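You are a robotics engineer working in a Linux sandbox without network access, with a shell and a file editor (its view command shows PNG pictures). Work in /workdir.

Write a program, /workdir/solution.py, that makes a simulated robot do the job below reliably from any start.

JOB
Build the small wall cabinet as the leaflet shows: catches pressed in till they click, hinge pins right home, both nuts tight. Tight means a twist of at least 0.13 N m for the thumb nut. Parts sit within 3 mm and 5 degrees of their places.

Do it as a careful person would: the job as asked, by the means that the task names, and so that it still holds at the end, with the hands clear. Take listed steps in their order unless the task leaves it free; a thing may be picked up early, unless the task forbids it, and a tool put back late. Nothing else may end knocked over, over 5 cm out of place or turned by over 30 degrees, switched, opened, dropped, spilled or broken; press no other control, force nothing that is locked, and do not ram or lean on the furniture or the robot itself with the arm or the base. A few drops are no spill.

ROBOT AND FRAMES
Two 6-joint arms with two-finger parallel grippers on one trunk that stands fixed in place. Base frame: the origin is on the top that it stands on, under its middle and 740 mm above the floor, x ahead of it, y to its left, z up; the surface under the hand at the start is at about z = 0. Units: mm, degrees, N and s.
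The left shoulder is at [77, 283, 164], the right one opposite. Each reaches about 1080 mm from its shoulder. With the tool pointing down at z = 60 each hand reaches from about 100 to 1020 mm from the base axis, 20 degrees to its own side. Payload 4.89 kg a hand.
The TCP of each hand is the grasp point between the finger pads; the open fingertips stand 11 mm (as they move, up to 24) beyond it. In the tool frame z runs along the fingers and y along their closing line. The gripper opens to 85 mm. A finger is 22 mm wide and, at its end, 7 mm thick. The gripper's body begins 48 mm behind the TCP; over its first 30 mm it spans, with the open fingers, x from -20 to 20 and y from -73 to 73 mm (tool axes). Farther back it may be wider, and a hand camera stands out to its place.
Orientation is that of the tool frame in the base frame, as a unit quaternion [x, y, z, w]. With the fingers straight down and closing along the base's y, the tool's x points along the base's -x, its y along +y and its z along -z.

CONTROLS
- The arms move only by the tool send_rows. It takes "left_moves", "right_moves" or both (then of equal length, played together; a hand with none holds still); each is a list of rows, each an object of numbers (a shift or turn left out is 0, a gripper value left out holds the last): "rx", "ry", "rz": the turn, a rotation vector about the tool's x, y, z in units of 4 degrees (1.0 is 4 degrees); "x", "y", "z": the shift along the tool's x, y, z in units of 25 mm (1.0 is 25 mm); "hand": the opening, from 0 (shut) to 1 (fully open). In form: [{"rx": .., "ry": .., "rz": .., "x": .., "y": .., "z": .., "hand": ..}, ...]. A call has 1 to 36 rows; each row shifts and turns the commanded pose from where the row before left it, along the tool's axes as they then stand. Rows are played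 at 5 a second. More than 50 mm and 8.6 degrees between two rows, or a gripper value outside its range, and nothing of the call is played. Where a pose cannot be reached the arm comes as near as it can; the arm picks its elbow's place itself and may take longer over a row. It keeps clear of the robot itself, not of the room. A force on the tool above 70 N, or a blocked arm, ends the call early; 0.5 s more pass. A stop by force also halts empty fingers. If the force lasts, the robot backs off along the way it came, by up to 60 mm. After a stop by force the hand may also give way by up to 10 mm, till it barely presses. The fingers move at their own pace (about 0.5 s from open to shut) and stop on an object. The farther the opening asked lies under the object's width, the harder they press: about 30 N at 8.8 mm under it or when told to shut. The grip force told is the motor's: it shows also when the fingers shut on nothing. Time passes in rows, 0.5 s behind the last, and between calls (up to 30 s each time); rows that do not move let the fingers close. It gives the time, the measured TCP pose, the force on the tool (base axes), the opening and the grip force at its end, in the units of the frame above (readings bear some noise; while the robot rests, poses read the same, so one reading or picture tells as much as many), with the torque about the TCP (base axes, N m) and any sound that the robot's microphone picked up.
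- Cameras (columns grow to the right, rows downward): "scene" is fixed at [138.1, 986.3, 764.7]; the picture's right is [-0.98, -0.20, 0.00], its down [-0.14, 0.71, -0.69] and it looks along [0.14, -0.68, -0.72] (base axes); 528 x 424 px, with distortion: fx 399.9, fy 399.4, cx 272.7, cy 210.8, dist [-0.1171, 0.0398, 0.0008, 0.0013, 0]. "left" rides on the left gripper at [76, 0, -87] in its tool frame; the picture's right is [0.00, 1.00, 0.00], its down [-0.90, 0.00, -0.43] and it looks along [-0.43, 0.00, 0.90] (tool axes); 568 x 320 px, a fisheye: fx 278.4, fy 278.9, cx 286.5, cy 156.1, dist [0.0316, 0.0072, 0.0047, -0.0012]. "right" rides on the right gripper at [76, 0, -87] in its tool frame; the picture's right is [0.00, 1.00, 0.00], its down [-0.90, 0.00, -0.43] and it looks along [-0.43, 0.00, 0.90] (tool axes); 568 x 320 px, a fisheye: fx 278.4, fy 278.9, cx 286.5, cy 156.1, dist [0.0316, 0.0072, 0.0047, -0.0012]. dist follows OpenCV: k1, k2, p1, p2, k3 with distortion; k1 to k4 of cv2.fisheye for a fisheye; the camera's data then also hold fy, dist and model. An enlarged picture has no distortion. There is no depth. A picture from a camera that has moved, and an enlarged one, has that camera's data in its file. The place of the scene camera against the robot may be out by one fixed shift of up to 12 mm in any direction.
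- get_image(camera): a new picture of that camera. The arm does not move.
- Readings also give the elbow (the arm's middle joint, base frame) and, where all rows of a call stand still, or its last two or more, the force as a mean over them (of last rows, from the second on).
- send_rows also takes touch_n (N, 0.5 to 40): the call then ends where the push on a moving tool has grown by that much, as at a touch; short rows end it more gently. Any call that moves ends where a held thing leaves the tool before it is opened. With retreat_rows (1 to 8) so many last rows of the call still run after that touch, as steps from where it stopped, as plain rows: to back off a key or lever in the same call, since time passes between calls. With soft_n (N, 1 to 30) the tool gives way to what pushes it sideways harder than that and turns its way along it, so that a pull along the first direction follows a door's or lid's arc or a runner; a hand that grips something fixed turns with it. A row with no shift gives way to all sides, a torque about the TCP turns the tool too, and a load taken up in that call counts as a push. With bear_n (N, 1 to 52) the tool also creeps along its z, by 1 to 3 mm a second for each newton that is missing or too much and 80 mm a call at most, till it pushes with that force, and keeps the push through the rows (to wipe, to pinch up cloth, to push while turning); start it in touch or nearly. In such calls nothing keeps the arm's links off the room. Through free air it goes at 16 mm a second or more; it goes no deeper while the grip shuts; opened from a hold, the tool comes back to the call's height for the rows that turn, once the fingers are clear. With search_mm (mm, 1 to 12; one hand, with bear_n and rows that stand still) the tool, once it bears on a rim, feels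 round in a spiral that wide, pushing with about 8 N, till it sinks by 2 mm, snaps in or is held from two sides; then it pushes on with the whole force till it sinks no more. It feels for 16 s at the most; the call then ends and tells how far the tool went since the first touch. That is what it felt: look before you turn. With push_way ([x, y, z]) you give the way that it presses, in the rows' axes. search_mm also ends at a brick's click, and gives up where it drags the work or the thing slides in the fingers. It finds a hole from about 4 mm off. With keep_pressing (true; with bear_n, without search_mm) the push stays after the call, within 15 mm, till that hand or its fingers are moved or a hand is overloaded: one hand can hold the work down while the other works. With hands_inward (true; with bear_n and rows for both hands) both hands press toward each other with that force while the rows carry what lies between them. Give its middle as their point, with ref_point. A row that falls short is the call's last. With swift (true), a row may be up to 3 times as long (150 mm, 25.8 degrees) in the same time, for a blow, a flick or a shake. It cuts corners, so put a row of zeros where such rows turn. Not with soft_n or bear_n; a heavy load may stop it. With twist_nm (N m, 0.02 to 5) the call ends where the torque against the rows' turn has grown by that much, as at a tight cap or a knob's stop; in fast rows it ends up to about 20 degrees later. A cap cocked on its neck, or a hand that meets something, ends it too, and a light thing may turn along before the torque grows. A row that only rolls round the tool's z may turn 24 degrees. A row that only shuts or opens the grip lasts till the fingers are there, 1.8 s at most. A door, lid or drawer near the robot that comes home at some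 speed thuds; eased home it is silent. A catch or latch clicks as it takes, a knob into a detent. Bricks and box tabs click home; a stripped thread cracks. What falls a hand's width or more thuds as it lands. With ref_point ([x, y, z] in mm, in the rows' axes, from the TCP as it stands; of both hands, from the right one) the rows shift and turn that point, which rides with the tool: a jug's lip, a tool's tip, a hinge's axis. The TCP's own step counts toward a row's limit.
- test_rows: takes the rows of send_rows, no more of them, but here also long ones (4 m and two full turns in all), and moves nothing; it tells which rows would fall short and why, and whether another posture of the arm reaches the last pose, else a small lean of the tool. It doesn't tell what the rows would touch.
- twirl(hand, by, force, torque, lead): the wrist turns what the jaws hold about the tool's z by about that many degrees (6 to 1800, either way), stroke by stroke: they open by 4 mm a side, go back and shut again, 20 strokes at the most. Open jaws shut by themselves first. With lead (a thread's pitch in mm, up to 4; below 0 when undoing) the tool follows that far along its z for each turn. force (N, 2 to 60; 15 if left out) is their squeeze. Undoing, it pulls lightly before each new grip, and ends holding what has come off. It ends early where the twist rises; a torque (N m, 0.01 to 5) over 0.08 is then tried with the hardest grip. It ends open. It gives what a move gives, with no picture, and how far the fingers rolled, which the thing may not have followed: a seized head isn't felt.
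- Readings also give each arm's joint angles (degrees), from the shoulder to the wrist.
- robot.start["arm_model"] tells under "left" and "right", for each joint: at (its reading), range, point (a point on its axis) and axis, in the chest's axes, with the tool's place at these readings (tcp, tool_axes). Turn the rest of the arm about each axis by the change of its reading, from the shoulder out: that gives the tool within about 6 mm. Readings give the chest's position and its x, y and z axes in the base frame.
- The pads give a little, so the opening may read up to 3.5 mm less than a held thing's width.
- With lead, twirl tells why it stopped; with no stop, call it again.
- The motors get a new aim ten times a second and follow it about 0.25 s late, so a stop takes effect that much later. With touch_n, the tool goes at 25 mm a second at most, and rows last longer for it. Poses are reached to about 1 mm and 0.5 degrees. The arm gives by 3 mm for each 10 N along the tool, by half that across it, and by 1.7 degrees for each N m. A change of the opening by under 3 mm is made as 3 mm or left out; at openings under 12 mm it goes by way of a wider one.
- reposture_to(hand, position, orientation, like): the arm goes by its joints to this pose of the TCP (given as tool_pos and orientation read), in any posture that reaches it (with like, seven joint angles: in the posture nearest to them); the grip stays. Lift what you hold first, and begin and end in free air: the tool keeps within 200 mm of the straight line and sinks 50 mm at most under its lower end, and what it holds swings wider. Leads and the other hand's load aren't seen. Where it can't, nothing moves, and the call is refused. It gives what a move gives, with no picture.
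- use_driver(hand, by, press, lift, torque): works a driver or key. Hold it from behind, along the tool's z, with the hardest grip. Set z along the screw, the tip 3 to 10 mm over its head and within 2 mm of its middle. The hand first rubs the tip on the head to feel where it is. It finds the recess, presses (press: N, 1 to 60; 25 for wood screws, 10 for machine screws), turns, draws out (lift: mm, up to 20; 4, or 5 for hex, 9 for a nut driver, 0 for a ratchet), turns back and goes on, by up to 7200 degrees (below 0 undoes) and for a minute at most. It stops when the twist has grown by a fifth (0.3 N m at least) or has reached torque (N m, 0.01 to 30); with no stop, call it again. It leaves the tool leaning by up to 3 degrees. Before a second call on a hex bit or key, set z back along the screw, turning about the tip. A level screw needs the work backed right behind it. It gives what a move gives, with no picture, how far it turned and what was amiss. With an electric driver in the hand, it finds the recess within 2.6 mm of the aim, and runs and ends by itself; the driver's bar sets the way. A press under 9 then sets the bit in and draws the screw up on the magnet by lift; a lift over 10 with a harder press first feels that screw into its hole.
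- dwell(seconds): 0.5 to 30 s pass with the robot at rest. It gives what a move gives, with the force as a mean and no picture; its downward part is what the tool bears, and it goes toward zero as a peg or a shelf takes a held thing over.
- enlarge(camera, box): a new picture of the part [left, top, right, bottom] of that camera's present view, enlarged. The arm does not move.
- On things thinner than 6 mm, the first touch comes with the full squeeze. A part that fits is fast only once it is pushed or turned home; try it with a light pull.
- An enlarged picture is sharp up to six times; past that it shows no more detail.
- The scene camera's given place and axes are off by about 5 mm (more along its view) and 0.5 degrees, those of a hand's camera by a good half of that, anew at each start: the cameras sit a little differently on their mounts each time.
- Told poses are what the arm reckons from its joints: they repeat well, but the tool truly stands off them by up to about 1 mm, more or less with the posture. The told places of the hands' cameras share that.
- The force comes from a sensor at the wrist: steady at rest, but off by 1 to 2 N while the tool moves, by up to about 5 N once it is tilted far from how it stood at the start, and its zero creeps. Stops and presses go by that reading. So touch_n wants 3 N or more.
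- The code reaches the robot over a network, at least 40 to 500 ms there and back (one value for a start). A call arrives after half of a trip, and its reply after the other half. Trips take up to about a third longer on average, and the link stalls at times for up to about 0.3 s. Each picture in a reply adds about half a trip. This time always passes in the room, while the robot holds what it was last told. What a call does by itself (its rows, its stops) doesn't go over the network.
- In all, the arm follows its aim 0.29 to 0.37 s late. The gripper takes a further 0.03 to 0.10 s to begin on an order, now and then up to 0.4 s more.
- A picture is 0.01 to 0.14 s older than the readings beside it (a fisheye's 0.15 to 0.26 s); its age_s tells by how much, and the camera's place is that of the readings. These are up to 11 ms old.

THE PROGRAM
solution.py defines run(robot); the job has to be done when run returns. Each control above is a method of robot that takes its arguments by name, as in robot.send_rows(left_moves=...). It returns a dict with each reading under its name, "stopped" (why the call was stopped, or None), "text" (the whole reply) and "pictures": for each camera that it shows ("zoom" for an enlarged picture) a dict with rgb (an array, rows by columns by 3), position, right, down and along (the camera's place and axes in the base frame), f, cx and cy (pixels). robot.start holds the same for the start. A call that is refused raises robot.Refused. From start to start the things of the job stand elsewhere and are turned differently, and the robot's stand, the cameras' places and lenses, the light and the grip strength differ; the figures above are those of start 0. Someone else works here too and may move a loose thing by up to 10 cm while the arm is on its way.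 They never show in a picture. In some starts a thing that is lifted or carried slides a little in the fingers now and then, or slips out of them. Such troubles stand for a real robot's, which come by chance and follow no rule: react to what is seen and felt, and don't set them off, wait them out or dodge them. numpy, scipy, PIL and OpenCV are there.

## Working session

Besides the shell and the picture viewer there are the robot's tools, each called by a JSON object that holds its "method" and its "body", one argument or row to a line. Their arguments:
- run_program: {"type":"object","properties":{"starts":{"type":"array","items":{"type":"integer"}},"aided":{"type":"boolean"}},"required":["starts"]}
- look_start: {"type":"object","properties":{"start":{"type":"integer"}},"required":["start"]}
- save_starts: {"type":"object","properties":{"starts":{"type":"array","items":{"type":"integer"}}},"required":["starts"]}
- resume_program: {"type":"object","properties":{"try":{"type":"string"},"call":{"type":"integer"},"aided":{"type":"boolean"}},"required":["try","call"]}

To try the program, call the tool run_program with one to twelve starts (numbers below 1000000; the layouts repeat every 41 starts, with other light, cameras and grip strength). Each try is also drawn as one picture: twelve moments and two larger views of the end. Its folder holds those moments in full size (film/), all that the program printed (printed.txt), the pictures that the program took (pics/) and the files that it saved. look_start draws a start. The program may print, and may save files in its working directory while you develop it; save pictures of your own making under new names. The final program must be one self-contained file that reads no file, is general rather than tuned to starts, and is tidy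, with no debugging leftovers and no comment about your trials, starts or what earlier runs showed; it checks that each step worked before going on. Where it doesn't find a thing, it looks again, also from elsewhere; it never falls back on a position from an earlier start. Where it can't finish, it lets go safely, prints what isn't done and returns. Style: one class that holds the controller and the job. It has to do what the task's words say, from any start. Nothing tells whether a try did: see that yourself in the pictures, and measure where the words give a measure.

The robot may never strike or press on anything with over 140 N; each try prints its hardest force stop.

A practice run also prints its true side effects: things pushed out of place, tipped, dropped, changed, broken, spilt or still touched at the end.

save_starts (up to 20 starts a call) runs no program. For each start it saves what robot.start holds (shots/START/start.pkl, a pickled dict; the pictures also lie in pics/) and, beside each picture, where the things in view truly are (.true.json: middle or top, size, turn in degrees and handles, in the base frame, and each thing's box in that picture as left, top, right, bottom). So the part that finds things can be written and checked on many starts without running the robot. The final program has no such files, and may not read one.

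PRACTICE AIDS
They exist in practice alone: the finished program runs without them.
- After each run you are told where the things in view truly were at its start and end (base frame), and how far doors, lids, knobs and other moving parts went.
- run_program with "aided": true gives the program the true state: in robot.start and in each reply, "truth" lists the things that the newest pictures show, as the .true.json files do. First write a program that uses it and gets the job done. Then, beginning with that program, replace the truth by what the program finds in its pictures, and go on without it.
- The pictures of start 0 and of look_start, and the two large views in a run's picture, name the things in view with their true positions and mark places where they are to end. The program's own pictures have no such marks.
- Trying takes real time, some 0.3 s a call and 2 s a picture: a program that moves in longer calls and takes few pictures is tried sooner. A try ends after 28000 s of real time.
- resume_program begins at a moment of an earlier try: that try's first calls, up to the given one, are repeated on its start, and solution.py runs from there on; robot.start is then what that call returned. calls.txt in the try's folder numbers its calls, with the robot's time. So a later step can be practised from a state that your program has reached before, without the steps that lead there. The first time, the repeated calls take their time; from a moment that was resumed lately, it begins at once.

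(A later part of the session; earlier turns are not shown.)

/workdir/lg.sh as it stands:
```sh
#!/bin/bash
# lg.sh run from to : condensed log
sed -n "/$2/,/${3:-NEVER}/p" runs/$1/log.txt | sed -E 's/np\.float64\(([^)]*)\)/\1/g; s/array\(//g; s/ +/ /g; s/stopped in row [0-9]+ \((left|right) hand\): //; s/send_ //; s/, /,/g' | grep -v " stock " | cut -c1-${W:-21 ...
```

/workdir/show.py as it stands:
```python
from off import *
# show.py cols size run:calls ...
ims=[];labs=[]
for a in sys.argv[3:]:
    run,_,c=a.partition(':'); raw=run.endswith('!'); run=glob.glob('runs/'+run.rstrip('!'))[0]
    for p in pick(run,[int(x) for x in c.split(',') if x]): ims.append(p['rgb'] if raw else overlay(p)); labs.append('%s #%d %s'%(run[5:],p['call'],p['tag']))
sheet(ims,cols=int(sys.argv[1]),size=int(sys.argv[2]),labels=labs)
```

{"method": "run_program", "body": {
  "starts": [0,1,3,4,5,9,14,15,18,23,25,28]
}}

```text
start 0: the program ran to its end; ended at 1365 s after 597 calls; force stops 0; side effects: none; picture: runs/023_start0/film.png
truly, at the start (base frame, mm): small cabinet middle [398.0, 162.0, 46.0], turned -98.0 degrees; slotted shelf middle [392.0, -97.0, 42.0], turned 5.0 degrees; slotted shelf middle [395.0, -131.0, 42.0], turned 5.0 degrees; long divider middle [389.0, -62.0, 35.0], turned 5.0 degrees; guard rail middle [398.0, -167.0, 22.0], turned -85.0 degrees; guard rail middle [401.0, -202.0, 22.0], turned -85.0 degrees; guard rail middle [404.0, -236.0, 22.0], turned -85.0 degrees; small cabinet door middle [376.0, 544.0, 51.0], turned 172.0 degrees; hinge pin middle [221.0, 335.0, 24.0], turned 14.0 degrees; spacer middle [109.0, 164.0, 10.0], turned 66.0 degrees; hinge pin middle [216.0, 14.0, 24.0], turned 164.0 degrees; spacer middle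 [192.0, -186.0, 10.0], turned 131.0 degrees; pull bar middle [366.0, -319.0, 4.0], turned -7.0 degrees; magnet catch middle [141.0, 206.0, 7.0], turned 116.0 degrees; thumb nut middle [132.0, 263.0, 9.0], turned 129.0 degrees; magnet catch middle [219.0, 156.0, 12.0], turned -91.0 degrees
truly, at the end (base frame, mm): small cabinet middle [397.0, 162.0, 46.0], turned -97.0 degrees; slotted shelf middle [410.0, 207.0, 42.0], turned -7.0 degrees; slotted shelf middle [399.0, 116.0, 42.0], turned -7.0 degrees; long divider middle [404.0, 161.0, 35.0], turned 83.0 degrees; guard rail middle [406.0, 174.0, 74.0], turned -97.0 degrees; guard rail middle [394.0, 83.0, 74.0], turned -97.0 degrees; small cabinet door middle [398.0, 161.0, 106.0], turned -97.0 degrees; hinge pin middle [221.0, 335.0, 24.0], turned 179.0 degrees; spacer middle [488.0, 102.0, 107.0], turned -138.0 degrees; pull bar middle [494.0, 150.0, 121.0], turned 83.0 degrees; thumb nut middle [488.0, 102.0, 133.0], turned 135.0 degrees; glass lid middle [248.0, -975.0, 7.0], turned -90.0 degrees; red jam jar middle [340.0, -605.0, 40.0], turned -90.0 degrees; red jam jar middle [432.0, -605.0, 40.0], turned -90.0 degrees; glass lid middle [248.0, -605.0, 7.0], turned -90.0 degrees; leaflet middle [654.0, -790.0, 133.0], turned -90.0 degrees
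hinge pin 1: the cabinet could not be measured
hinge pin 1: the cabinet could not be measured
hinge pin 1: the cabinet could not be measured
hinge pin 1: the cabinet could not be measured
SKIPPED hinge pin 1
hinge pin 2: the cabinet could not be measured
hinge pin 2: the cabinet could not be measured
hinge pin 2: the cabinet could not be measured
hinge pin 2: the cabinet could not be measured
SKIPPED hinge pin 2
pull bar: the bar did not go in
The cabinet is built.

start 1: the program ran to its end; ended at 1774 s after 766 calls; force stops 0; side effects: none; picture: runs/023_start1/film.png
truly, at the start (base frame, mm): small cabinet middle [404.0, 180.0, 46.0], turned -92.0 degrees; slotted shelf middle [397.0, -73.0, 42.0], turned -1.0 degrees; slotted shelf middle [396.0, -108.0, 42.0], turned -1.0 degrees; long divider middle [398.0, -38.0, 35.0], turned -1.0 degrees; guard rail middle [395.0, -143.0, 22.0], turned -91.0 degrees; guard rail middle [394.0, -178.0, 22.0], turned -91.0 degrees; guard rail middle [393.0, -213.0, 22.0], turned -91.0 degrees; small cabinet door middle [387.0, 512.0, 51.0], turned 178.0 degrees; hinge pin middle [215.0, 333.0, 24.0], turned 15.0 degrees; spacer middle [255.0, 178.0, 10.0], turned -25.0 degrees; hinge pin middle [215.0, 11.0, 24.0], turned 165.0 degrees; pull bar middle [450.0, -299.0, 4.0], turned -150.0 degrees; magnet catch middle [163.0, 179.0, 7.0], turned -32.0 degrees; magnet catch middle [157.0, 141.0, 7.0], turned -23.0 degrees; thumb nut middle [156.0, 96.0, 9.0], turned 155.0 degrees; leaflet middle [661.0, 89.0, 133.0], turned -92.0 degrees
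truly, at the end (base frame, mm): small cabinet middle [405.0, 175.0, 46.0], turned -95.0 degrees; slotted shelf middle [408.0, 128.0, 42.0], turned -5.0 degrees; slotted shelf middle [415.0, 220.0, 42.0], turned -5.0 degrees; long divider middle [411.0, 174.0, 35.0], turned 85.0 degrees; guard rail middle [405.0, 96.0, 74.0], turned -95.0 degrees; guard rail middle [413.0, 187.0, 74.0], turned -95.0 degrees; guard rail middle [420.0, 282.0, 74.0], turned -95.0 degrees; small cabinet door middle [405.0, 174.0, 106.0], turned -95.0 degrees; hinge pin middle [215.0, 332.0, 24.0], turned -180.0 degrees; spacer middle [506.0, 213.0, 107.0], turned -28.0 degrees; hinge pin middle [204.0, -150.0, 5.0], turned -74.0 degrees; spacer middle [497.0, 118.0, 107.0], turned -163.0 degrees; pull bar middle [501.0, 166.0, 121.0], turned -95.0 degrees; magnet catch middle [505.0, 242.0, 73.0], turned -100.0 degrees; thumb nut middle [498.0, 117.0, 133.0], turned -130.0 degrees; magnet catch middle [490.0, 54.0, 73.0], turned -82.0 degrees
catch 1: the grip missed the standing catch
catch 1: the standing catch was not where it had been seen
catch 1: the lying catch slipped out of the fingers
hinge pin 1: the cabinet could not be measured
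hinge pin 1: the cabinet could not be measured
hinge pin 1: the cabinet could not be measured
hinge pin 1: the cabinet could not be measured
SKIPPED hinge pin 1
hinge pin 2: the cabinet could not be measured
hinge pin 2: the cabinet could not be measured
hinge pin 2: the cabinet could not be measured
hinge pin 2: the cabinet could not be measured
SKIPPED hinge pin 2
The cabinet is built.

start 3: the program ran to its end; ended at 1580 s after 646 calls; force stops 0; side effects: none; picture: runs/023_start3/film.png
truly, at the start (base frame, mm): small cabinet middle [375.0, -18.0, 46.0], turned -93.0 degrees; slotted shelf middle [405.0, -274.0, 42.0], turned -6.0 degrees; slotted shelf middle [401.0, -309.0, 42.0], turned -6.0 degrees; long divider middle [408.0, -239.0, 35.0], turned -6.0 degrees; guard rail middle [397.0, -344.0, 22.0], turned -96.0 degrees; guard rail middle [393.0, -379.0, 22.0], turned -96.0 degrees; guard rail middle [389.0, -414.0, 22.0], turned -96.0 degrees; small cabinet door middle [401.0, 407.0, 51.0], turned 154.0 degrees; spacer middle [206.0, -130.0, 10.0], turned 110.0 degrees; pull bar middle [343.0, -464.0, 10.0], turned 13.0 degrees; magnet catch middle [219.0, 145.0, 7.0], turned -72.0 degrees; magnet catch middle [160.0, 15.0, 12.0], turned -89.0 degrees; leaflet middle [634.0, 10.0, 133.0], turned -90.0 degrees; red jam jar middle [382.0, -571.0, 40.0], turned -90.0 degrees; red jam jar middle [382.0, -663.0, 40.0], turned -90.0 degrees; parts rack middle [397.0, -345.0, 11.0], turned -96.0 degrees
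truly, at the end (base frame, mm): small cabinet middle [381.0, -35.0, 46.0], turned -95.0 degrees; slotted shelf middle [392.0, 10.0, 42.0], turned -5.0 degrees; slotted shelf middle [384.0, -82.0, 42.0], turned -5.0 degrees; long divider middle [388.0, -36.0, 35.0], turned -95.0 degrees; guard rail middle [381.0, -114.0, 74.0], turned -95.0 degrees; guard rail middle [389.0, -23.0, 74.0], turned -95.0 degrees; guard rail middle [398.0, 72.0, 74.0], turned -95.0 degrees; small cabinet door middle [381.0, -37.0, 106.0], turned -95.0 degrees; spacer middle [482.0, 2.0, 107.0], turned 106.0 degrees; pull bar middle [478.0, -46.0, 121.0], turned -96.0 degrees; magnet catch middle [482.0, 31.0, 73.0], turned -143.0 degrees; thumb nut middle [522.0, 55.0, 10.0], turned -86.0 degrees; magnet catch middle [465.0, -156.0, 73.0], turned -94.0 degrees; red jam jar middle [290.0, -755.0, 40.0], turned -90.0 degrees; red jam jar middle [382.0, -755.0, 40.0], turned -90.0 degrees; red jam jar middle [290.0, -663.0, 40.0], turned -90.0 degrees
door: the door's knuckles did not go between the cabinet's
hinge pin 1: the cabinet could not be measured
hinge pin 1: the cabinet could not be measured
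hinge pin 1: the cabinet could not be measured
hinge pin 1: the cabinet could not be measured
SKIPPED hinge pin 1
hinge pin 2: the cabinet could not be measured
hinge pin 2: the cabinet could not be measured
hinge pin 2: the cabinet could not be measured
hinge pin 2: the cabinet could not be measured
SKIPPED hinge pin 2
The cabinet is built.

start 4: the program ran to its end; ended at 1256 s after 596 calls; force stops 2, the hardest at 70 N; side effects: none; picture: runs/023_start4/film.png
truly, at the start (base frame, mm): small cabinet middle [363.0, 71.0, 46.0], turned -92.0 degrees; slotted shelf middle [338.0, -171.0, 42.0], turned -14.0 degrees; slotted shelf middle [329.0, -204.0, 42.0], turned -14.0 degrees; long divider middle [346.0, -137.0, 35.0], turned -14.0 degrees; guard rail middle [320.0, -239.0, 22.0], turned -104.0 degrees; guard rail middle [312.0, -273.0, 22.0], turned -104.0 degrees; guard rail middle [303.0, -307.0, 22.0], turned -104.0 degrees; small cabinet door middle [321.0, 510.0, 51.0], turned -160.0 degrees; hinge pin middle [165.0, 283.0, 24.0], turned 15.0 degrees; spacer middle [352.0, 294.0, 10.0], turned 116.0 degrees; hinge pin middle [165.0, -39.0, 24.0], turned 165.0 degrees; spacer middle [178.0, -128.0, 10.0], turned -21.0 degrees; pull bar middle [295.0, -340.0, 22.0], turned -14.0 degrees; magnet catch middle [40.0, 168.0, 7.0], turned -58.0 degrees; thumb nut middle [62.0, 245.0, 9.0], turned -43.0 degrees; magnet catch middle [113.0, 138.0, 7.0], turned -2.0 degrees
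truly, at the end (base frame, mm): small cabinet middle [357.0, 77.0, 46.0], turned -91.0 degrees; slotted shelf middle [365.0, 123.0, 42.0], turned -1.0 degrees; slotted shelf middle [363.0, 31.0, 42.0], turned -1.0 degrees; long divider middle [364.0, 77.0, 35.0], turned -91.0 degrees; guard rail middle [362.0, -2.0, 74.0], turned -91.0 degrees; guard rail middle [366.0, 185.0, 74.0], turned -91.0 degrees; guard rail middle [364.0, 90.0, 74.0], turned -91.0 degrees; small cabinet door middle [358.0, 78.0, 106.0], turned -91.0 degrees; hinge pin middle [165.0, 282.0, 24.0], turned -180.0 degrees; spacer middle [455.0, 125.0, 107.0], turned 84.0 degrees; hinge pin middle [155.0, -251.0, 5.0], turned -165.0 degrees; spacer middle [453.0, 29.0, 107.0], turned 83.0 degrees; pull bar middle [454.0, 76.0, 121.0], turned -91.0 degrees; magnet catch middle [429.0, 300.0, 7.0], turned -90.0 degrees; thumb nut middle [455.0, 124.0, 133.0], turned -7.0 degrees; red jam jar middle [290.0, -655.0, 40.0], turned -90.0 degrees
catch 2: the hand met something on its way
catch 2: the hand met something on its way
catch 2: the hand met something on its way
catch 2: the hand met something on its way
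SKIPPED catch 2
rail 1: the hand met something on its way
door: the door's knuckles did not go between the cabinet's
hinge pin 1: the cabinet could not be measured
hinge pin 1: the cabinet could not be measured
hinge pin 1: the cabinet could not be measured
hinge pin 1: the cabinet could not be measured
SKIPPED hinge pin 1
hinge pin 2: the cabinet could not be measured
hinge pin 2: the cabinet could not be measured
hinge pin 2: the cabinet could not be measured
hinge pin 2: the cabinet could not be measured
SKIPPED hinge pin 2
The cabinet is built.

start 5: the program ran to its end; ended at 1547 s after 691 calls; force stops 2, the hardest at 70 N; side effects: none; picture: runs/023_start5/film.png
truly, at the start (base frame, mm): small cabinet middle [362.0, 91.0, 46.0], turned 4.0 degrees; slotted shelf middle [315.0, -105.0, 42.0], turned 0.0 degrees; slotted shelf middle [315.0, -140.0, 42.0], turned 0.0 degrees; long divider middle [315.0, -70.0, 35.0], turned 0.0 degrees; guard rail middle [315.0, -175.0, 22.0], turned -90.0 degrees; guard rail middle [315.0, -210.0, 22.0], turned -90.0 degrees; guard rail middle [315.0, -245.0, 22.0], turned -90.0 degrees; small cabinet door middle [415.0, 540.0, 51.0], turned 172.0 degrees; hinge pin middle [165.0, 333.0, 24.0], turned 15.0 degrees; hinge pin middle [165.0, 11.0, 24.0], turned 165.0 degrees; pull bar middle [273.0, -329.0, 4.0], turned -167.0 degrees; magnet catch middle [60.0, 222.0, 7.0], turned 75.0 degrees; thumb nut middle [316.0, 320.0, 9.0], turned 3.0 degrees; magnet catch middle [118.0, 189.0, 7.0], turned 76.0 degrees; thumb nut middle [116.0, 43.0, 9.0], turned 36.0 degrees; leaflet middle [634.0, 160.0, 133.0], turned -90.0 degrees
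truly, at the end (base frame, mm): small cabinet middle [389.0, 181.0, 46.0], turned 11.0 degrees; slotted shelf middle [343.0, 179.0, 42.0], turned 101.0 degrees; slotted shelf middle [433.0, 196.0, 42.0], turned 101.0 degrees; long divider middle [387.0, 188.0, 35.0], turned 11.0 degrees; guard rail middle [281.0, 168.0, 74.0], turned -169.0 degrees; guard rail middle [375.0, 185.0, 74.0], turned 11.0 degrees; guard rail middle [465.0, 202.0, 74.0], turned 11.0 degrees; small cabinet door middle [470.0, -182.0, 37.0], turned -1.0 degrees; hinge pin middle [237.0, 48.0, 5.0], turned -60.0 degrees; hinge pin middle [541.0, 98.0, 85.0], turned 101.0 degrees; pull bar middle [362.0, 229.0, 83.0], turned -48.0 degrees; thumb nut middle [316.0, 320.0, 9.0], turned 3.0 degrees; magnet catch middle [482.0, 295.0, 73.0], turned -171.0 degrees; thumb nut middle [296.0, 204.0, 15.0], turned 173.0 degrees; red jam jar middle [290.0, -605.0, 40.0], turned -90.0 degrees; red jam jar middle [382.0, -605.0, 40.0], turned -90.0 degrees
door: the door's knuckles did not go between the cabinet's
door: the door's knuckles did not go between the cabinet's
door: the door's knuckles did not go between the cabinet's
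door: the door's knuckles did not go between the cabinet's
SKIPPED door
nut 2: the nut was not where it had been seen
nut 2: the hand met something on its way
nut 2: the nut was not where it had been seen
nut 2: the hand met something on its way
SKIPPED nut 2
The cabinet is built.

start 9: the program ran to its end; ended at 1105 s after 523 calls; force stops 0; side effects: none; picture: runs/023_start9/film.png
truly, at the start (base frame, mm): small cabinet middle [409.0, 181.0, 46.0], turned -91.0 degrees; slotted shelf middle [410.0, -74.0, 42.0], turned 5.0 degrees; slotted shelf middle [413.0, -109.0, 42.0], turned 5.0 degrees; long divider middle [407.0, -39.0, 35.0], turned 5.0 degrees; guard rail middle [417.0, -144.0, 22.0], turned -85.0 degrees; guard rail middle [420.0, -179.0, 22.0], turned -85.0 degrees; guard rail middle [423.0, -214.0, 22.0], turned -85.0 degrees; small cabinet door middle [435.0, 562.0, 51.0], turned -170.0 degrees; hinge pin middle [206.0, 365.0, 24.0], turned 15.0 degrees; spacer middle [130.0, 142.0, 10.0], turned -134.0 degrees; hinge pin middle [204.0, 44.0, 24.0], turned 164.0 degrees; spacer middle [256.0, 39.0, 10.0], turned 155.0 degrees; pull bar middle [314.0, -342.0, 4.0], turned 19.0 degrees; magnet catch middle [205.0, 222.0, 12.0], turned -90.0 degrees; thumb nut middle [131.0, 247.0, 9.0], turned -122.0 degrees; magnet catch middle [103.0, 70.0, 7.0], turned -138.0 degrees
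truly, at the end (base frame, mm): small cabinet middle [383.0, 253.0, 46.0], turned -93.0 degrees; slotted shelf middle [392.0, 298.0, 42.0], turned -3.0 degrees; slotted shelf middle [388.0, 206.0, 42.0], turned -3.0 degrees; long divider middle [390.0, 252.0, 35.0], turned 87.0 degrees; guard rail middle [391.0, 265.0, 74.0], turned -93.0 degrees; guard rail middle [395.0, 360.0, 74.0], turned -93.0 degrees; guard rail middle [387.0, 174.0, 74.0], turned -93.0 degrees; small cabinet door middle [383.0, 252.0, 106.0], turned -93.0 degrees; spacer middle [477.0, 200.0, 107.0], turned -154.0 degrees; hinge pin middle [130.0, -146.0, 5.0], turned -15.0 degrees; pull bar middle [479.0, 248.0, 121.0], turned -93.0 degrees; thumb nut middle [522.0, 324.0, 10.0], turned -116.0 degrees; thumb nut middle [477.0, 199.0, 133.0], turned 37.0 degrees; glass lid middle [248.0, -975.0, 7.0], turned -90.0 degrees; red jam jar middle [340.0, -605.0, 40.0], turned -90.0 degrees; red jam jar middle [432.0, -605.0, 40.0], turned -90.0 degrees
hinge pin 1: no way to the cabinet with the pin
hinge pin 1: no way to the cabinet with the pin
hinge pin 1: no way to the cabinet with the pin
hinge pin 1: no way to the cabinet with the pin
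SKIPPED hinge pin 1
hinge pin 2: the cabinet could not be measured
hinge pin 2: the cabinet could not be measured
hinge pin 2: the cabinet could not be measured
hinge pin 2: the cabinet could not be measured
SKIPPED hinge pin 2
The cabinet is built.

start 14: the program ran to its end; ended at 1163 s after 529 calls; force stops 6, the hardest at 81 N; side effects: none; picture: runs/023_start14/film.png
truly, at the start (base frame, mm): small cabinet middle [357.0, 109.0, 46.0], turned 179.0 degrees; slotted shelf middle [238.0, -121.0, 42.0], turned -2.0 degrees; slotted shelf middle [237.0, -156.0, 42.0], turned -2.0 degrees; long divider middle [239.0, -86.0, 35.0], turned -2.0 degrees; guard rail middle [236.0, -191.0, 22.0], turned -92.0 degrees; guard rail middle [234.0, -226.0, 22.0], turned -92.0 degrees; guard rail middle [233.0, -261.0, 22.0], turned -92.0 degrees; small cabinet door middle [366.0, 533.0, 51.0], turned 177.0 degrees; hinge pin middle [165.0, 333.0, 24.0], turned 15.0 degrees; spacer middle [292.0, 343.0, 10.0], turned -178.0 degrees; hinge pin middle [165.0, 11.0, 24.0], turned 165.0 degrees; spacer middle [43.0, 97.0, 10.0], turned 132.0 degrees; pull bar middle [259.0, -328.0, 4.0], turned -178.0 degrees; magnet catch middle [165.0, 190.0, 12.0], turned -90.0 degrees; thumb nut middle [112.0, 148.0, 9.0], turned 71.0 degrees; magnet catch middle [68.0, 193.0, 7.0], turned 59.0 degrees
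truly, at the end (base frame, mm): small cabinet middle [334.0, 103.0, 46.0], turned -180.0 degrees; slotted shelf middle [288.0, 96.0, 42.0], turned -90.0 degrees; slotted shelf middle [379.0, 96.0, 42.0], turned 90.0 degrees; long divider middle [334.0, 96.0, 35.0], turned 0.0 degrees; guard rail middle [441.0, 97.0, 74.0], turned -180.0 degrees; guard rail middle [347.0, 97.0, 74.0], turned -180.0 degrees; guard rail middle [255.0, 97.0, 74.0], turned -180.0 degrees; small cabinet door middle [392.0, -231.0, 36.0], turned 89.0 degrees; hinge pin middle [380.0, 300.0, 5.0], turned -135.0 degrees; spacer middle [393.0, 5.0, 78.0], turned 95.0 degrees; hinge pin middle [468.0, 214.0, 85.0], turned -90.0 degrees; spacer middle [274.0, 5.0, 12.0], turned -88.0 degrees; pull bar middle [259.0, -328.0, 4.0], turned -178.0 degrees; magnet catch middle [221.0, 8.0, 73.0], turned -180.0 degrees; thumb nut middle [406.0, 48.0, 16.0], turned 5.0 degrees; magnet catch middle [409.0, 9.0, 75.0], turned -44.0 degrees
catch 2: the grip missed the lying catch
catch 2: the lying catch was not where it had been seen
catch 2: the grip missed the lying catch
door: the door could not be measured in the hand
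door: the door could not be measured in the hand
door: the door could not be measured in the hand
door: the door could not be measured in the hand
SKIPPED door
hinge pin 2: the hand met something on its way
hinge pin 2: the hand met something on its way
hinge pin 2: the hand met something on its way
hinge pin 2: the hand met something on its way
SKIPPED hinge pin 2
spacer 1: the hand met something on its way
spacer 1: the hand met something on its way
pull bar: no hand can take the bar
pull bar: no hand can take the bar
pull bar: no hand can take the bar
pull bar: no hand can take the bar
SKIPPED pull bar
The cabinet is built.

start 15: the program ran to its end; ended at 1543 s after 657 calls; force stops 0; side effects: none; picture: runs/023_start15/film.png
truly, at the start (base frame, mm): small cabinet middle [390.0, 160.0, 46.0], turned -90.0 degrees; slotted shelf middle [296.0, -116.0, 42.0], turned -4.0 degrees; slotted shelf middle [294.0, -151.0, 42.0], turned -4.0 degrees; long divider middle [298.0, -81.0, 35.0], turned -4.0 degrees; guard rail middle [291.0, -186.0, 22.0], turned -94.0 degrees; guard rail middle [289.0, -221.0, 22.0], turned -94.0 degrees; guard rail middle [287.0, -256.0, 22.0], turned -94.0 degrees; small cabinet door middle [408.0, 550.0, 51.0], turned -162.0 degrees; hinge pin middle [215.0, 333.0, 24.0], turned 15.0 degrees; spacer middle [286.0, -21.0, 10.0], turned 109.0 degrees; hinge pin middle [215.0, 12.0, 24.0], turned 165.0 degrees; spacer middle [408.0, 358.0, 10.0], turned 21.0 degrees; pull bar middle [220.0, -315.0, 8.0], turned -175.0 degrees; magnet catch middle [99.0, 120.0, 7.0], turned 178.0 degrees; thumb nut middle [139.0, 307.0, 9.0], turned 136.0 degrees; magnet catch middle [105.0, 163.0, 7.0], turned 158.0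 degrees
truly, at the end (base frame, mm): small cabinet middle [389.0, 159.0, 46.0], turned -90.0 degrees; slotted shelf middle [397.0, 206.0, 42.0], turned 0.0 degrees; slotted shelf middle [396.0, 113.0, 42.0], turned 0.0 degrees; long divider middle [396.0, 159.0, 35.0], turned 90.0 degrees; guard rail middle [396.0, 267.0, 74.0], turned -90.0 degrees; guard rail middle [396.0, 172.0, 74.0], turned -90.0 degrees; guard rail middle [396.0, 81.0, 74.0], turned -90.0 degrees; small cabinet door middle [390.0, 159.0, 106.0], turned -90.0 degrees; hinge pin middle [215.0, 333.0, 24.0], turned 0.0 degrees; spacer middle [486.0, 110.0, 107.0], turned 110.0 degrees; hinge pin middle [130.0, -198.0, 5.0], turned -165.0 degrees; spacer middle [486.0, 207.0, 107.0], turned -54.0 degrees; pull bar middle [487.0, 158.0, 121.0], turned -91.0 degrees; magnet catch middle [485.0, 234.0, 73.0], turned 27.0 degrees; thumb nut middle [487.0, 207.0, 133.0], turned 129.0 degrees; magnet catch middle [484.0, 46.0, 73.0], turned 150.0 degrees
catch 1: the grip missed the lying catch
catch 1: the lying catch was not where it had been seen
door: the door's knuckles did not go between the cabinet's
hinge pin 1: the cabinet could not be measured
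hinge pin 1: the cabinet could not be measured
hinge pin 1: the cabinet could not be measured
hinge pin 1: the cabinet could not be measured
SKIPPED hinge pin 1
hinge pin 2: the cabinet could not be measured
hinge pin 2: the cabinet could not be measured
hinge pin 2: the cabinet could not be measured
hinge pin 2: the cabinet could not be measured
SKIPPED hinge pin 2
The cabinet is built.

start 18: the program ran to its end; ended at 1716 s after 704 calls; force stops 0; side effects: none; picture: runs/023_start18/film.png
truly, at the start (base frame, mm): small cabinet middle [422.0, 208.0, 46.0], turned -79.0 degrees; slotted shelf middle [451.0, -70.0, 42.0], turned 0.0 degrees; slotted shelf middle [451.0, -105.0, 42.0], turned 0.0 degrees; long divider middle [452.0, -35.0, 35.0], turned 0.0 degrees; guard rail middle [451.0, -140.0, 22.0], turned -90.0 degrees; guard rail middle [450.0, -175.0, 22.0], turned -90.0 degrees; guard rail middle [450.0, -210.0, 22.0], turned -90.0 degrees; small cabinet door middle [389.0, 611.0, 51.0], turned -160.0 degrees; hinge pin middle [240.0, 340.0, 24.0], turned 14.0 degrees; spacer middle [223.0, 142.0, 20.0], turned -9.0 degrees; hinge pin middle [233.0, 19.0, 24.0], turned 164.0 degrees; spacer middle [145.0, 358.0, 10.0], turned -41.0 degrees; pull bar middle [234.0, -146.0, 4.0], turned 86.0 degrees; magnet catch middle [149.0, 319.0, 7.0], turned -145.0 degrees; thumb nut middle [130.0, 204.0, 9.0], turned -141.0 degrees; magnet catch middle [141.0, 22.0, 7.0], turned 68.0 degrees
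truly, at the end (base frame, mm): small cabinet middle [421.0, 208.0, 46.0], turned -78.0 degrees; slotted shelf middle [418.0, 254.0, 42.0], turned 12.0 degrees; slotted shelf middle [438.0, 164.0, 42.0], turned 12.0 degrees; long divider middle [428.0, 209.0, 35.0], turned 102.0 degrees; guard rail middle [405.0, 315.0, 74.0], turned -78.0 degrees; guard rail middle [445.0, 133.0, 74.0], turned -78.0 degrees; small cabinet door middle [421.0, 208.0, 106.0], turned -78.0 degrees; hinge pin middle [240.0, 340.0, 24.0], turned -1.0 degrees; spacer middle [145.0, 358.0, 10.0], turned -41.0 degrees; pull bar middle [516.0, 229.0, 120.0], turned 102.0 degrees; thumb nut middle [526.0, 181.0, 132.0], turned -74.0 degrees; glass lid middle [248.0, -925.0, 7.0], turned -90.0 degrees; door rest middle [391.0, 605.0, 15.0], turned 20.0 degrees; red jam jar middle [340.0, -555.0, 40.0], turned -90.0 degrees; red jam jar middle [432.0, -555.0, 40.0], turned -90.0 degrees; glass lid middle [248.0, -555.0, 7.0], turned -90.0 degrees
hinge pin 1: the cabinet could not be measured
hinge pin 1: the cabinet could not be measured
hinge pin 1: the cabinet could not be measured
hinge pin 1: the cabinet could not be measured
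SKIPPED hinge pin 1
hinge pin 2: the cabinet could not be measured
hinge pin 2: the cabinet could not be measured
hinge pin 2: the cabinet could not be measured
hinge pin 2: the cabinet could not be measured
SKIPPED hinge pin 2
spacer 2: the spacer was not where it had been seen
spacer 2: the spacer was not where it had been seen
spacer 2: the spacer was not where it had been seen
spacer 2: no spacer was found
SKIPPED spacer 2
The cabinet is built.

start 23: the program ran to its end; ended at 1806 s after 829 calls; force stops 0; side effects: none; picture: runs/023_start23/film.png
truly, at the start (base frame, mm): small cabinet middle [418.0, 68.0, 46.0], turned -104.0 degrees; slotted shelf middle [355.0, -200.0, 42.0], turned 0.0 degrees; slotted shelf middle [355.0, -235.0, 42.0], turned 0.0 degrees; long divider middle [355.0, -165.0, 35.0], turned 0.0 degrees; guard rail middle [355.0, -270.0, 22.0], turned -90.0 degrees; guard rail middle [355.0, -305.0, 22.0], turned -90.0 degrees; guard rail middle [355.0, -340.0, 22.0], turned -90.0 degrees; small cabinet door middle [359.0, 423.0, 51.0], turned -180.0 degrees; hinge pin middle [225.0, 233.0, 24.0], turned 15.0 degrees; spacer middle [114.0, -14.0, 10.0], turned -160.0 degrees; hinge pin middle [222.0, -88.0, 24.0], turned 164.0 degrees; pull bar middle [432.0, -445.0, 4.0], turned 161.0 degrees; magnet catch middle [95.0, 90.0, 7.0], turned 163.0 degrees; thumb nut middle [224.0, 169.0, 19.0], turned -91.0 degrees; magnet catch middle [78.0, 4.0, 7.0], turned 82.0 degrees; thumb nut middle [150.0, -95.0, 9.0], turned -20.0 degrees
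truly, at the end (base frame, mm): small cabinet middle [418.0, 68.0, 46.0], turned -104.0 degrees; slotted shelf middle [436.0, 110.0, 42.0], turned -14.0 degrees; slotted shelf middle [414.0, 21.0, 42.0], turned -14.0 degrees; long divider middle [425.0, 66.0, 35.0], turned 76.0 degrees; guard rail middle [427.0, 79.0, 74.0], turned -104.0 degrees; guard rail middle [405.0, -11.0, 74.0], turned -104.0 degrees; guard rail middle [451.0, 171.0, 74.0], turned -104.0 degrees; small cabinet door middle [418.0, 63.0, 112.0], turned -103.0 degrees; hinge pin middle [132.0, 150.0, 5.0], turned -152.0 degrees; spacer middle [406.0, 299.0, 10.0], turned 167.0 degrees; hinge pin middle [205.0, -276.0, 5.0], turned -15.0 degrees; spacer middle [306.0, 299.0, 10.0], turned -164.0 degrees; pull bar middle [131.0, 0.0, 4.0], turned -90.0 degrees; thumb nut middle [224.0, 169.0, 19.0], turned -91.0 degrees; thumb nut middle [481.0, 40.0, 104.0], turned -138.0 degrees; red jam jar middle [340.0, -705.0, 40.0], turned -90.0 degrees
door: the cabinet was not found
door: no door was found
door: no door was found
door: no door was found
SKIPPED door
hinge pin 1: the cabinet was not found
hinge pin 1: the cabinet was not found
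hinge pin 1: the cabinet was not found
hinge pin 1: the cabinet was not found
SKIPPED hinge pin 1
hinge pin 2: the cabinet was not found
hinge pin 2: the cabinet was not found
hinge pin 2: the cabinet was not found
hinge pin 2: the cabinet was not found
SKIPPED hinge pin 2
spacer 1: the cabinet was not found
spacer 1: the cabinet was not found
spacer 1: the cabinet was not found
spacer 1: the cabinet was not found
SKIPPED spacer 1
spacer 2: the cabinet was not found
spacer 2: the cabinet was not found
spacer 2: the cabinet was not found
spacer 2: the cabinet was not found
SKIPPED spacer 2
pull bar: the cabinet was not found
pull bar: the cabinet was not found
pull bar: the cabinet was not found
pull bar: the cabinet was not found
SKIPPED pull bar
nut 1: the cabinet was not found
nut 1: the cabinet was not found
nut 1: the cabinet was not found
nut 1: the cabinet was not found
SKIPPED nut 1
nut 2: the cabinet was not found
nut 2: the cabinet was not found
nut 2: the cabinet was not found
nut 2: the cabinet was not found
SKIPPED nut 2
x: the nut slipped out of the fingers
The cabinet is built.

start 25: the program ran to its end; ended at 1593 s after 826 calls; force stops 0; side effects: none; picture: runs/023_start25/film.png
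truly, at the start (base frame, mm): small cabinet middle [408.0, 98.0, 46.0], turned -90.0 degrees; slotted shelf middle [294.0, -163.0, 42.0], turned 0.0 degrees; slotted shelf middle [294.0, -198.0, 42.0], turned 0.0 degrees; long divider middle [294.0, -128.0, 35.0], turned 0.0 degrees; guard rail middle [294.0, -233.0, 22.0], turned -90.0 degrees; guard rail middle [294.0, -268.0, 22.0], turned -90.0 degrees; guard rail middle [294.0, -303.0, 22.0], turned -90.0 degrees; small cabinet door middle [333.0, 494.0, 51.0], turned -177.0 degrees; hinge pin middle [227.0, 307.0, 24.0], turned 14.0 degrees; spacer middle [447.0, 328.0, 10.0], turned 28.0 degrees; hinge pin middle [219.0, -14.0, 24.0], turned 163.0 degrees; spacer middle [306.0, -79.0, 10.0], turned -129.0 degrees; pull bar middle [214.0, -394.0, 4.0], turned 160.0 degrees; magnet catch middle [112.0, 151.0, 7.0], turned 7.0 degrees; thumb nut middle [103.0, 202.0, 9.0], turned -5.0 degrees; magnet catch middle [222.0, 129.0, 12.0], turned -91.0 degrees
truly, at the end (base frame, mm): small cabinet middle [408.0, 99.0, 46.0], turned -90.0 degrees; slotted shelf middle [415.0, 145.0, 42.0], turned 0.0 degrees; slotted shelf middle [415.0, 53.0, 42.0], turned 0.0 degrees; long divider middle [415.0, 99.0, 35.0], turned 90.0 degrees; guard rail middle [415.0, 206.0, 74.0], turned -90.0 degrees; guard rail middle [415.0, 111.0, 74.0], turned -90.0 degrees; guard rail middle [414.0, 20.0, 74.0], turned -90.0 degrees; small cabinet door middle [409.0, 96.0, 112.0], turned -89.0 degrees; hinge pin middle [226.0, 307.0, 24.0], turned 179.0 degrees; spacer middle [344.0, 303.0, 7.0], turned 93.0 degrees; hinge pin middle [455.0, -200.0, 5.0], turned -75.0 degrees; spacer middle [455.0, -126.0, 10.0], turned 142.0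 degrees; pull bar middle [129.0, -100.0, 4.0], turned 180.0 degrees; magnet catch middle [503.0, 174.0, 73.0], turned 147.0 degrees; thumb nut middle [154.0, -50.0, 9.0], turned -21.0 degrees; magnet catch middle [503.0, -14.0, 73.0], turned -92.0 degrees
door: the cabinet was not found
door: no door was found
door: no door was found
door: no door was found
SKIPPED door
hinge pin 1: the cabinet was not found
hinge pin 1: the cabinet was not found
hinge pin 1: the cabinet was not found
hinge pin 1: the cabinet was not found
SKIPPED hinge pin 1
hinge pin 2: the cabinet was not found
hinge pin 2: the cabinet was not found
hinge pin 2: the cabinet was not found
hinge pin 2: the cabinet was not found
SKIPPED hinge pin 2
spacer 1: the spacer slipped out of the fingers
spacer 1: the cabinet was not found
spacer 1: the cabinet was not found
spacer 1: the cabinet was not found
SKIPPED spacer 1
spacer 2: the cabinet was not found
spacer 2: the cabinet was not found
spacer 2: the cabinet was not found
spacer 2: the cabinet was not found
SKIPPED spacer 2
pull bar: the cabinet was not found
pull bar: the cabinet was not found
pull bar: the cabinet was not found
pull bar: the cabinet was not found
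SKIPPED pull bar
nut 1: the cabinet was not found
nut 1: the cabinet was not found
nut 1: the cabinet was not found
nut 1: the cabinet was not found
SKIPPED nut 1
nut 2: the cabinet was not found
nut 2: the cabinet was not found
nut 2: the cabinet was not found
nut 2: the cabinet was not found
SKIPPED nut 2
The cabinet is built.

start 28: the program ran to its end; ended at 1530 s after 839 calls; force stops 0; side effects: none; picture: runs/023_start28/film.png
truly, at the start (base frame, mm): small cabinet middle [417.0, 191.0, 46.0], turned -94.0 degrees; slotted shelf middle [419.0, -143.0, 42.0], turned 5.0 degrees; slotted shelf middle [422.0, -178.0, 42.0], turned 5.0 degrees; long divider middle [416.0, -108.0, 35.0], turned 5.0 degrees; guard rail middle [424.0, -214.0, 22.0], turned -85.0 degrees; guard rail middle [427.0, -248.0, 22.0], turned -85.0 degrees; guard rail middle [430.0, -283.0, 22.0], turned -85.0 degrees; small cabinet door middle [396.0, 560.0, 51.0], turned 157.0 degrees; hinge pin middle [238.0, 320.0, 24.0], turned 18.0 degrees; spacer middle [167.0, 252.0, 10.0], turned 107.0 degrees; hinge pin middle [252.0, -1.0, 24.0], turned 167.0 degrees; spacer middle [255.0, -68.0, 10.0], turned 37.0 degrees; pull bar middle [433.0, -318.0, 22.0], turned 5.0 degrees; magnet catch middle [172.0, 189.0, 7.0], turned -86.0 degrees; thumb nut middle [157.0, 385.0, 9.0], turned 117.0 degrees; magnet catch middle [128.0, 198.0, 7.0], turned 15.0 degrees
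truly, at the end (base frame, mm): small cabinet middle [417.0, 189.0, 46.0], turned -94.0 degrees; slotted shelf middle [427.0, 234.0, 42.0], turned -4.0 degrees; slotted shelf middle [421.0, 143.0, 42.0], turned -4.0 degrees; long divider middle [424.0, 188.0, 35.0], turned 86.0 degrees; guard rail middle [425.0, 202.0, 74.0], turned -94.0 degrees; guard rail middle [431.0, 296.0, 74.0], turned -94.0 degrees; small cabinet door middle [417.0, 189.0, 112.0], turned -92.0 degrees; hinge pin middle [238.0, 320.0, 24.0], turned 2.0 degrees; spacer middle [155.0, 75.0, 10.0], turned -177.0 degrees; hinge pin middle [230.0, -150.0, 5.0], turned 75.0 degrees; spacer middle [230.0, -225.0, 10.0], turned 70.0 degrees; pull bar middle [130.0, 224.0, 4.0], turned 90.0 degrees; magnet catch middle [517.0, 258.0, 73.0], turned 145.0 degrees; thumb nut middle [157.0, 385.0, 9.0], turned 117.0 degrees; thumb nut middle [430.0, -25.0, 9.0], turned -40.0 degrees; glass lid middle [248.0, -975.0, 7.0], turned -90.0 degrees
door: the cabinet was not found
door: no door was found
door: no door was found
door: no door was found
SKIPPED door
hinge pin 1: the cabinet was not found
hinge pin 1: the cabinet was not found
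hinge pin 1: the cabinet was not found
hinge pin 1: the cabinet was not found
SKIPPED hinge pin 1
hinge pin 2: the cabinet was not found
hinge pin 2: the cabinet was not found
hinge pin 2: the cabinet was not found
hinge pin 2: the cabinet was not found
SKIPPED hinge pin 2
spacer 1: the cabinet was not found
spacer 1: the cabinet was not found
spacer 1: the cabinet was not found
spacer 1: the cabinet was not found
SKIPPED spacer 1
spacer 2: the cabinet was not found
spacer 2: the cabinet was not found
spacer 2: the cabinet was not found
spacer 2: the cabinet was not found
SKIPPED spacer 2
pull bar: the cabinet was not found
pull bar: the cabinet was not found
pull bar: the cabinet was not found
pull bar: the cabinet was not found
SKIPPED pull bar
nut 1: the cabinet was not found
nut 1: the cabinet was not found
nut 1: the cabinet was not found
nut 1: the cabinet was not found
SKIPPED nut 1
nut 2: the cabinet was not found
nut 2: the cabinet was not found
nut 2: the cabinet was not found
nut 2: the cabinet was not found
SKIPPED nut 2
The cabinet is built.
```

```bash
cd /workdir; for n in 0 1 3 23 25 28; do echo "--- $n"; W=150 ./lg.sh 023_start$n "== door" "== hinge pin 1" | grep -v "^ *#[0-9]* [0-9]*s .*w [0-9.]* | *$" | head -32; done
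```

```text
--- 0
== door at call 260,436 s,cpu 64
#262 pick door left 882 lean 0 at [-48. 90. 38.]
#263 door examine [(2.0,0.97,[376.3,536.7,30.4]),171.6,0.0)]
#268 grip 5.5 [-0.3 1.6 0.1] [-0.12 0.35 0.08]
#271 held door 0.46 0.94 [ 1.05 1.66 -0.06] [ 0.71 0.26 -0.05]
#275 held door 0.41 0.81 [1.36 0.04 0.08] [ 0.26 -0.09 2.68]
#276 cabinet 0.77 1.0 [406.03 160.6 0.57] -97.59
#279 held door 0.52 0.8 [-0.14 -0.25 0.17] [ 0.08 -0.02 0.29]
#281 held door 0.52 0.81 [ 2.92 -1.29 0.18] [ 0.23 -0.27 0.63]
#283 held door 0.49 0.86 [-3.2 1.3 0.06] [-0.15 0.2 -0.4 ]
#285 held door 0.51 0.85 [ 0.01 0.07 -0.01] [-0.02 0.01 0.04]
 #289 497s l touch_n=5 [501.6,198.1,123.7] F [0.2,-0.1,-3.0] T [0.18,-0.36,0.0] w 5.5 | touch; 
#289 short 1.55 [ 0.2 -0.1 -3. ] [ 0.18 -0.36 0. ]
#294 cabinet 0.77 0.95 [406.31 160.89 0.03] -97.34
== hinge pin 1 at call 295,506 s,cpu 79
--- 1
== door at call 378,798 s,cpu 160
#380 pick door left 882 lean 0 at [48. 90. 38.]
#381 door examine [(0.3,0.97,[387. ,505.2,29.8]),178.2,0.0)]
#386 grip 5.6 [-0.8 0.7 0.3] [ 0.13 -0. 0.09]
#389 held door 0.52 0.91 [ 0.33 -0. -0.1 ] [ 0.68 -0.22 -0.11]
#395 held door 0.51 0.82 [-0.5 -0.06 0.31] [ 0.02 0.32 -8.18]
#396 cabinet 0.5 0.97 [411.09 179.29 0.17] -92.23
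#399 held door 0.56 0.86 [ 0.33 0.04 -0.27] [ 0.16 0.25 -0.1 ]
 #403 861s l touch_n=5 [500.3,128.7,122.9] F [-1.0,0.2,-2.1] T [-0.09,-0.52,0.06] w 5.6 | touch; 
#403 short -0.16 [-1. 0.2 -2.1] [-0.09 -0.52 0.06]
#408 cabinet 0.79 0.95 [411.7 179.34 -0.07] -92.06
== hinge pin 1 at call 409,871 s,cpu 169
--- 3
== door at call 285,614 s,cpu 70
#287 pick door right 885 lean 0 at [-48. 90. 38.]
#288 door examine [(4.6,0.97,[399.6,399.8,30.2]),153.8,0.0)]
#293 grip 5.6 [ 0. 1.8 -0.2] [0.17 0.1 0.33]
#298 held door 0.36 0.94 [ 1.38 1.98 -0.01] [0.73 0.43 0.06]
#302 held door 0.53 0.78 [2.65 0.4 0.45] [ 0.46 -0.33 5.18]
#303 cabinet 0.76 1.0 [382.32 -18.54 -0.43] -92.76
#306 held door 0.57 0.9 [-0.56 -0.59 0.68] [ 0.27 -0.32 1. ]
#308 held door 0.57 0.95 [-0.09 -0.02 0.09] [ 0.04 -0.04 0.18]
 #312 680s r touch_n=5 [473.2,29.5,124.4] F [0.3,0.4,-2.4] T [-0.05,0.05,-0.02] w 5.6 | touch; 
#312 short 4.6 [ 0.3 0.4 -2.4] [-0.05 0.05 -0.02]
 #317 691s r touch_n=5 [474.4,28.0,124.4] F [0.8,0.1,-2.3] T [0.05,0.1,-0.01] w 5.6 | touch; 
#317 short 4.6 [ 0.8 0.1 -2.3] [ 0.05 0.1 -0.01]
 #322 701s r touch_n=5 [474.0,31.2,124.6] F [0.5,0.3,-2.3] T [0.05,0.05,-0.01] w 5.6 | touch; 
#322 short 4.8 [ 0.5 0.3 -2.3] [ 0.05 0.05 -0.01]
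#323 SETBACK door the door's knuckles did not go between the cabinet's
#324 held door 0.52 0.85 [-1.96 -0.72 -1.24] [-0.7 0.84 2.84]
#327 held door 0.54 0.89 [ 0.43 0.25 -0.52] [-0.2 0.31 0.19]
#328 cabinet 0.77 1.0 [382.43 -18.03 -0.54] -92.75
#331 held door 0.56 0.95 [ 0.03 -0.01 -0.03] [-0.06 0.11 -0.18]
 #335 732s r touch_n=5 [474.4,26.5,123.5] F [-0.6,-0.3,-2.4] T [0.19,-0.42,0.01] w 5.6 | touch; 
#335 short 1.37 [-0.6 -0.3 -2.4] [ 0.19 -0.42 0.01]
#340 cabinet 0.78 0.97 [382.82 -18.72 -0.64] -92.64
== hinge pin 1 at call 341,743 s,cpu 89
--- 23
== door at call 294,608 s,cpu 72
#296 pick door left 882 lean 0 at [-48. 90. 38.]
#297 door examine [(2.8,0.97,[358.8,415.6,29.9]),-179.8,0.0)]
#303 grip 5.6 [-0.8 0.7 0.9] [-0.23 -0.08 0.5 ]
#306 held door 0.51 0.94 [1.36 1.73 0.06] [0.79 0.43 0.21]
#312 held door 0.49 0.79 [1.42 0.02 0.05] [0.15 0.04 1.17]
#313 cabinet 0.75 1.0 [424.3 66.69 -0.95] -104.06
#316 held door 0.54 0.8 [-1.41 -1.59 -0.01] [ 0.21 -0.27 0.78]
#318 held door 0.53 0.82 [-2.13 -0.09 -1.24] [-0.3 -0.12 0.04]
 #322 678s l touch_n=5 [523.6,91.4,125.3] F [0.9,0.3,-1.8] T [-0.03,0.04,0.01] w 5.6 | touch; 
#322 short 2.91 [ 0.9 0.3 -1.8] [-0.03 0.04 0.01]
 #327 689s l touch_n=5 [523.4,90.0,124.3] F [1.3,-0.2,-1.4] T [0.08,0.03,-0.01] w 5.6 | touch; 
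#327 short 1.91 [ 1.3 -0.2 -1.4] [ 0.08 0.03 -0.01]
#332 cabinet 0.54 0.54 [423.17 58.39 -0.86] -102.54
#332 cabinet 0.63 0.56 [423.95 61.87 -0.72] -102.55
#335 cabinet 0.66 0.61 [424.32 61.57 -0.83] -102.54
#335 cabinet 0.75 0.62 [424.28 61.34 -0.84] -102.53
#335 SETBACK door the cabinet was not found
#356 SETBACK door no door was found
#377 SETBACK door no door was found
#398 SETBACK door no door was found
== hinge pin 1 at call 399,857 s,cpu 132
--- 25
== door at call 263,474 s,cpu 65
#265 pick door left 874 lean 0 at [-48. 90. 38.]
#266 door examine [(0.7,0.97,[333.2,486.9,30. ]),-177.2,0.0)]
#271 grip 5.6 [-0.5 0.6 0.9] [-0.35 0.22 -0.2 ]
#274 held door 0.44 0.91 [-1.73 1.64 -1.26] [0.55 0.23 0.1 ]
#278 held door 0.56 0.78 [2.72 0.19 0.27] [0.21 0.26 0.56]
#279 cabinet 0.77 0.99 [414.4 98.64 -0.11] -89.63
#282 held door 0.6 0.77 [-0.97 -0.28 -0.5 ] [-0.13 -0.11 0.16]
#284 held door 0.61 0.8 [-0.86 -0.09 -0.64] [-0.17 -0.02 0.06]
#286 held door 0.6 0.77 [ 0.17 0. -0.15] [-0.05 0.06 -0.08]
 #290 532s l touch_n=5 [503.1,146.8,125.9] F [0.4,-0.2,-1.7] T [0.11,-0.06,0.01] w 5.6 | touch; 
#290 short 0.5 [ 0.4 -0.2 -1.7] [ 0.11 -0.06 0.01]
#295 cabinet 0.54 0.51 [413.38 98.76 -0.05] -88.34
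#295 cabinet 0.62 0.39 [412.28 91.32 0.08] -86.26
#298 cabinet 0.63 0.55 [413.53 97.16 -0.04] -88.35
#298 cabinet 0.71 0.55 [413.55 96.48 -0.04] -88.35
#298 SETBACK door the cabinet was not found
#319 SETBACK door no door was found
#340 SETBACK door no door was found
#361 SETBACK door no door was found
== hinge pin 1 at call 362,689 s,cpu 134
--- 28
== door at call 318,569 s,cpu 72
#320 pick door left 882 lean 0 at [-48. 90. 38.]
#321 door examine [(2.0,1.0,[393.3,553.2,30.1]),157.0,0.0)]
#326 grip 5.5 [ 0.5 0.9 -0.2] [-0.51 -0.06 0.69]
#329 held door 0.48 0.96 [1.16 1.83 0.55] [0.68 0.35 0.06]
#333 held door 0.39 0.76 [ 0.14 -0.03 -0.12] [ 0.23 -0.26 1.44]
#334 cabinet 0.77 1.0 [424.18 188.8 -0.12] -93.73
#337 held door 0.5 0.88 [ 0.42 -0.26 -0.42] [-0.2 0.28 0.08]
 #341 618s l touch_n=5 [515.8,234.1,125.0] F [1.0,0.1,-3.2] T [0.09,0.03,-0.03] w 5.5 | touch; 
#341 short 1.69 [ 1. 0.1 -3.2] [ 0.09 0.03 -0.03]
#346 cabinet 0.55 0.53 [422.64 191.46 -0.06] -92.41
#346 cabinet 0.63 0.39 [421.77 184.88 0.14] -90.33
#349 cabinet 0.64 0.57 [423.15 190.39 0.05] -92.43
#349 cabinet 0.73 0.58 [423.08 188.83 0.12] -92.41
#349 SETBACK door the cabinet was not found
#370 SETBACK door no door was found
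#391 SETBACK door no door was found
#412 SETBACK door no door was found
== hinge pin 1 at call 413,758 s,cpu 134
```

```bash
cd /workdir && python3 show.py 3 640 023_start0:281,283,294 023_start25:286,295 023_start28:337
```

```text
(no output)
```

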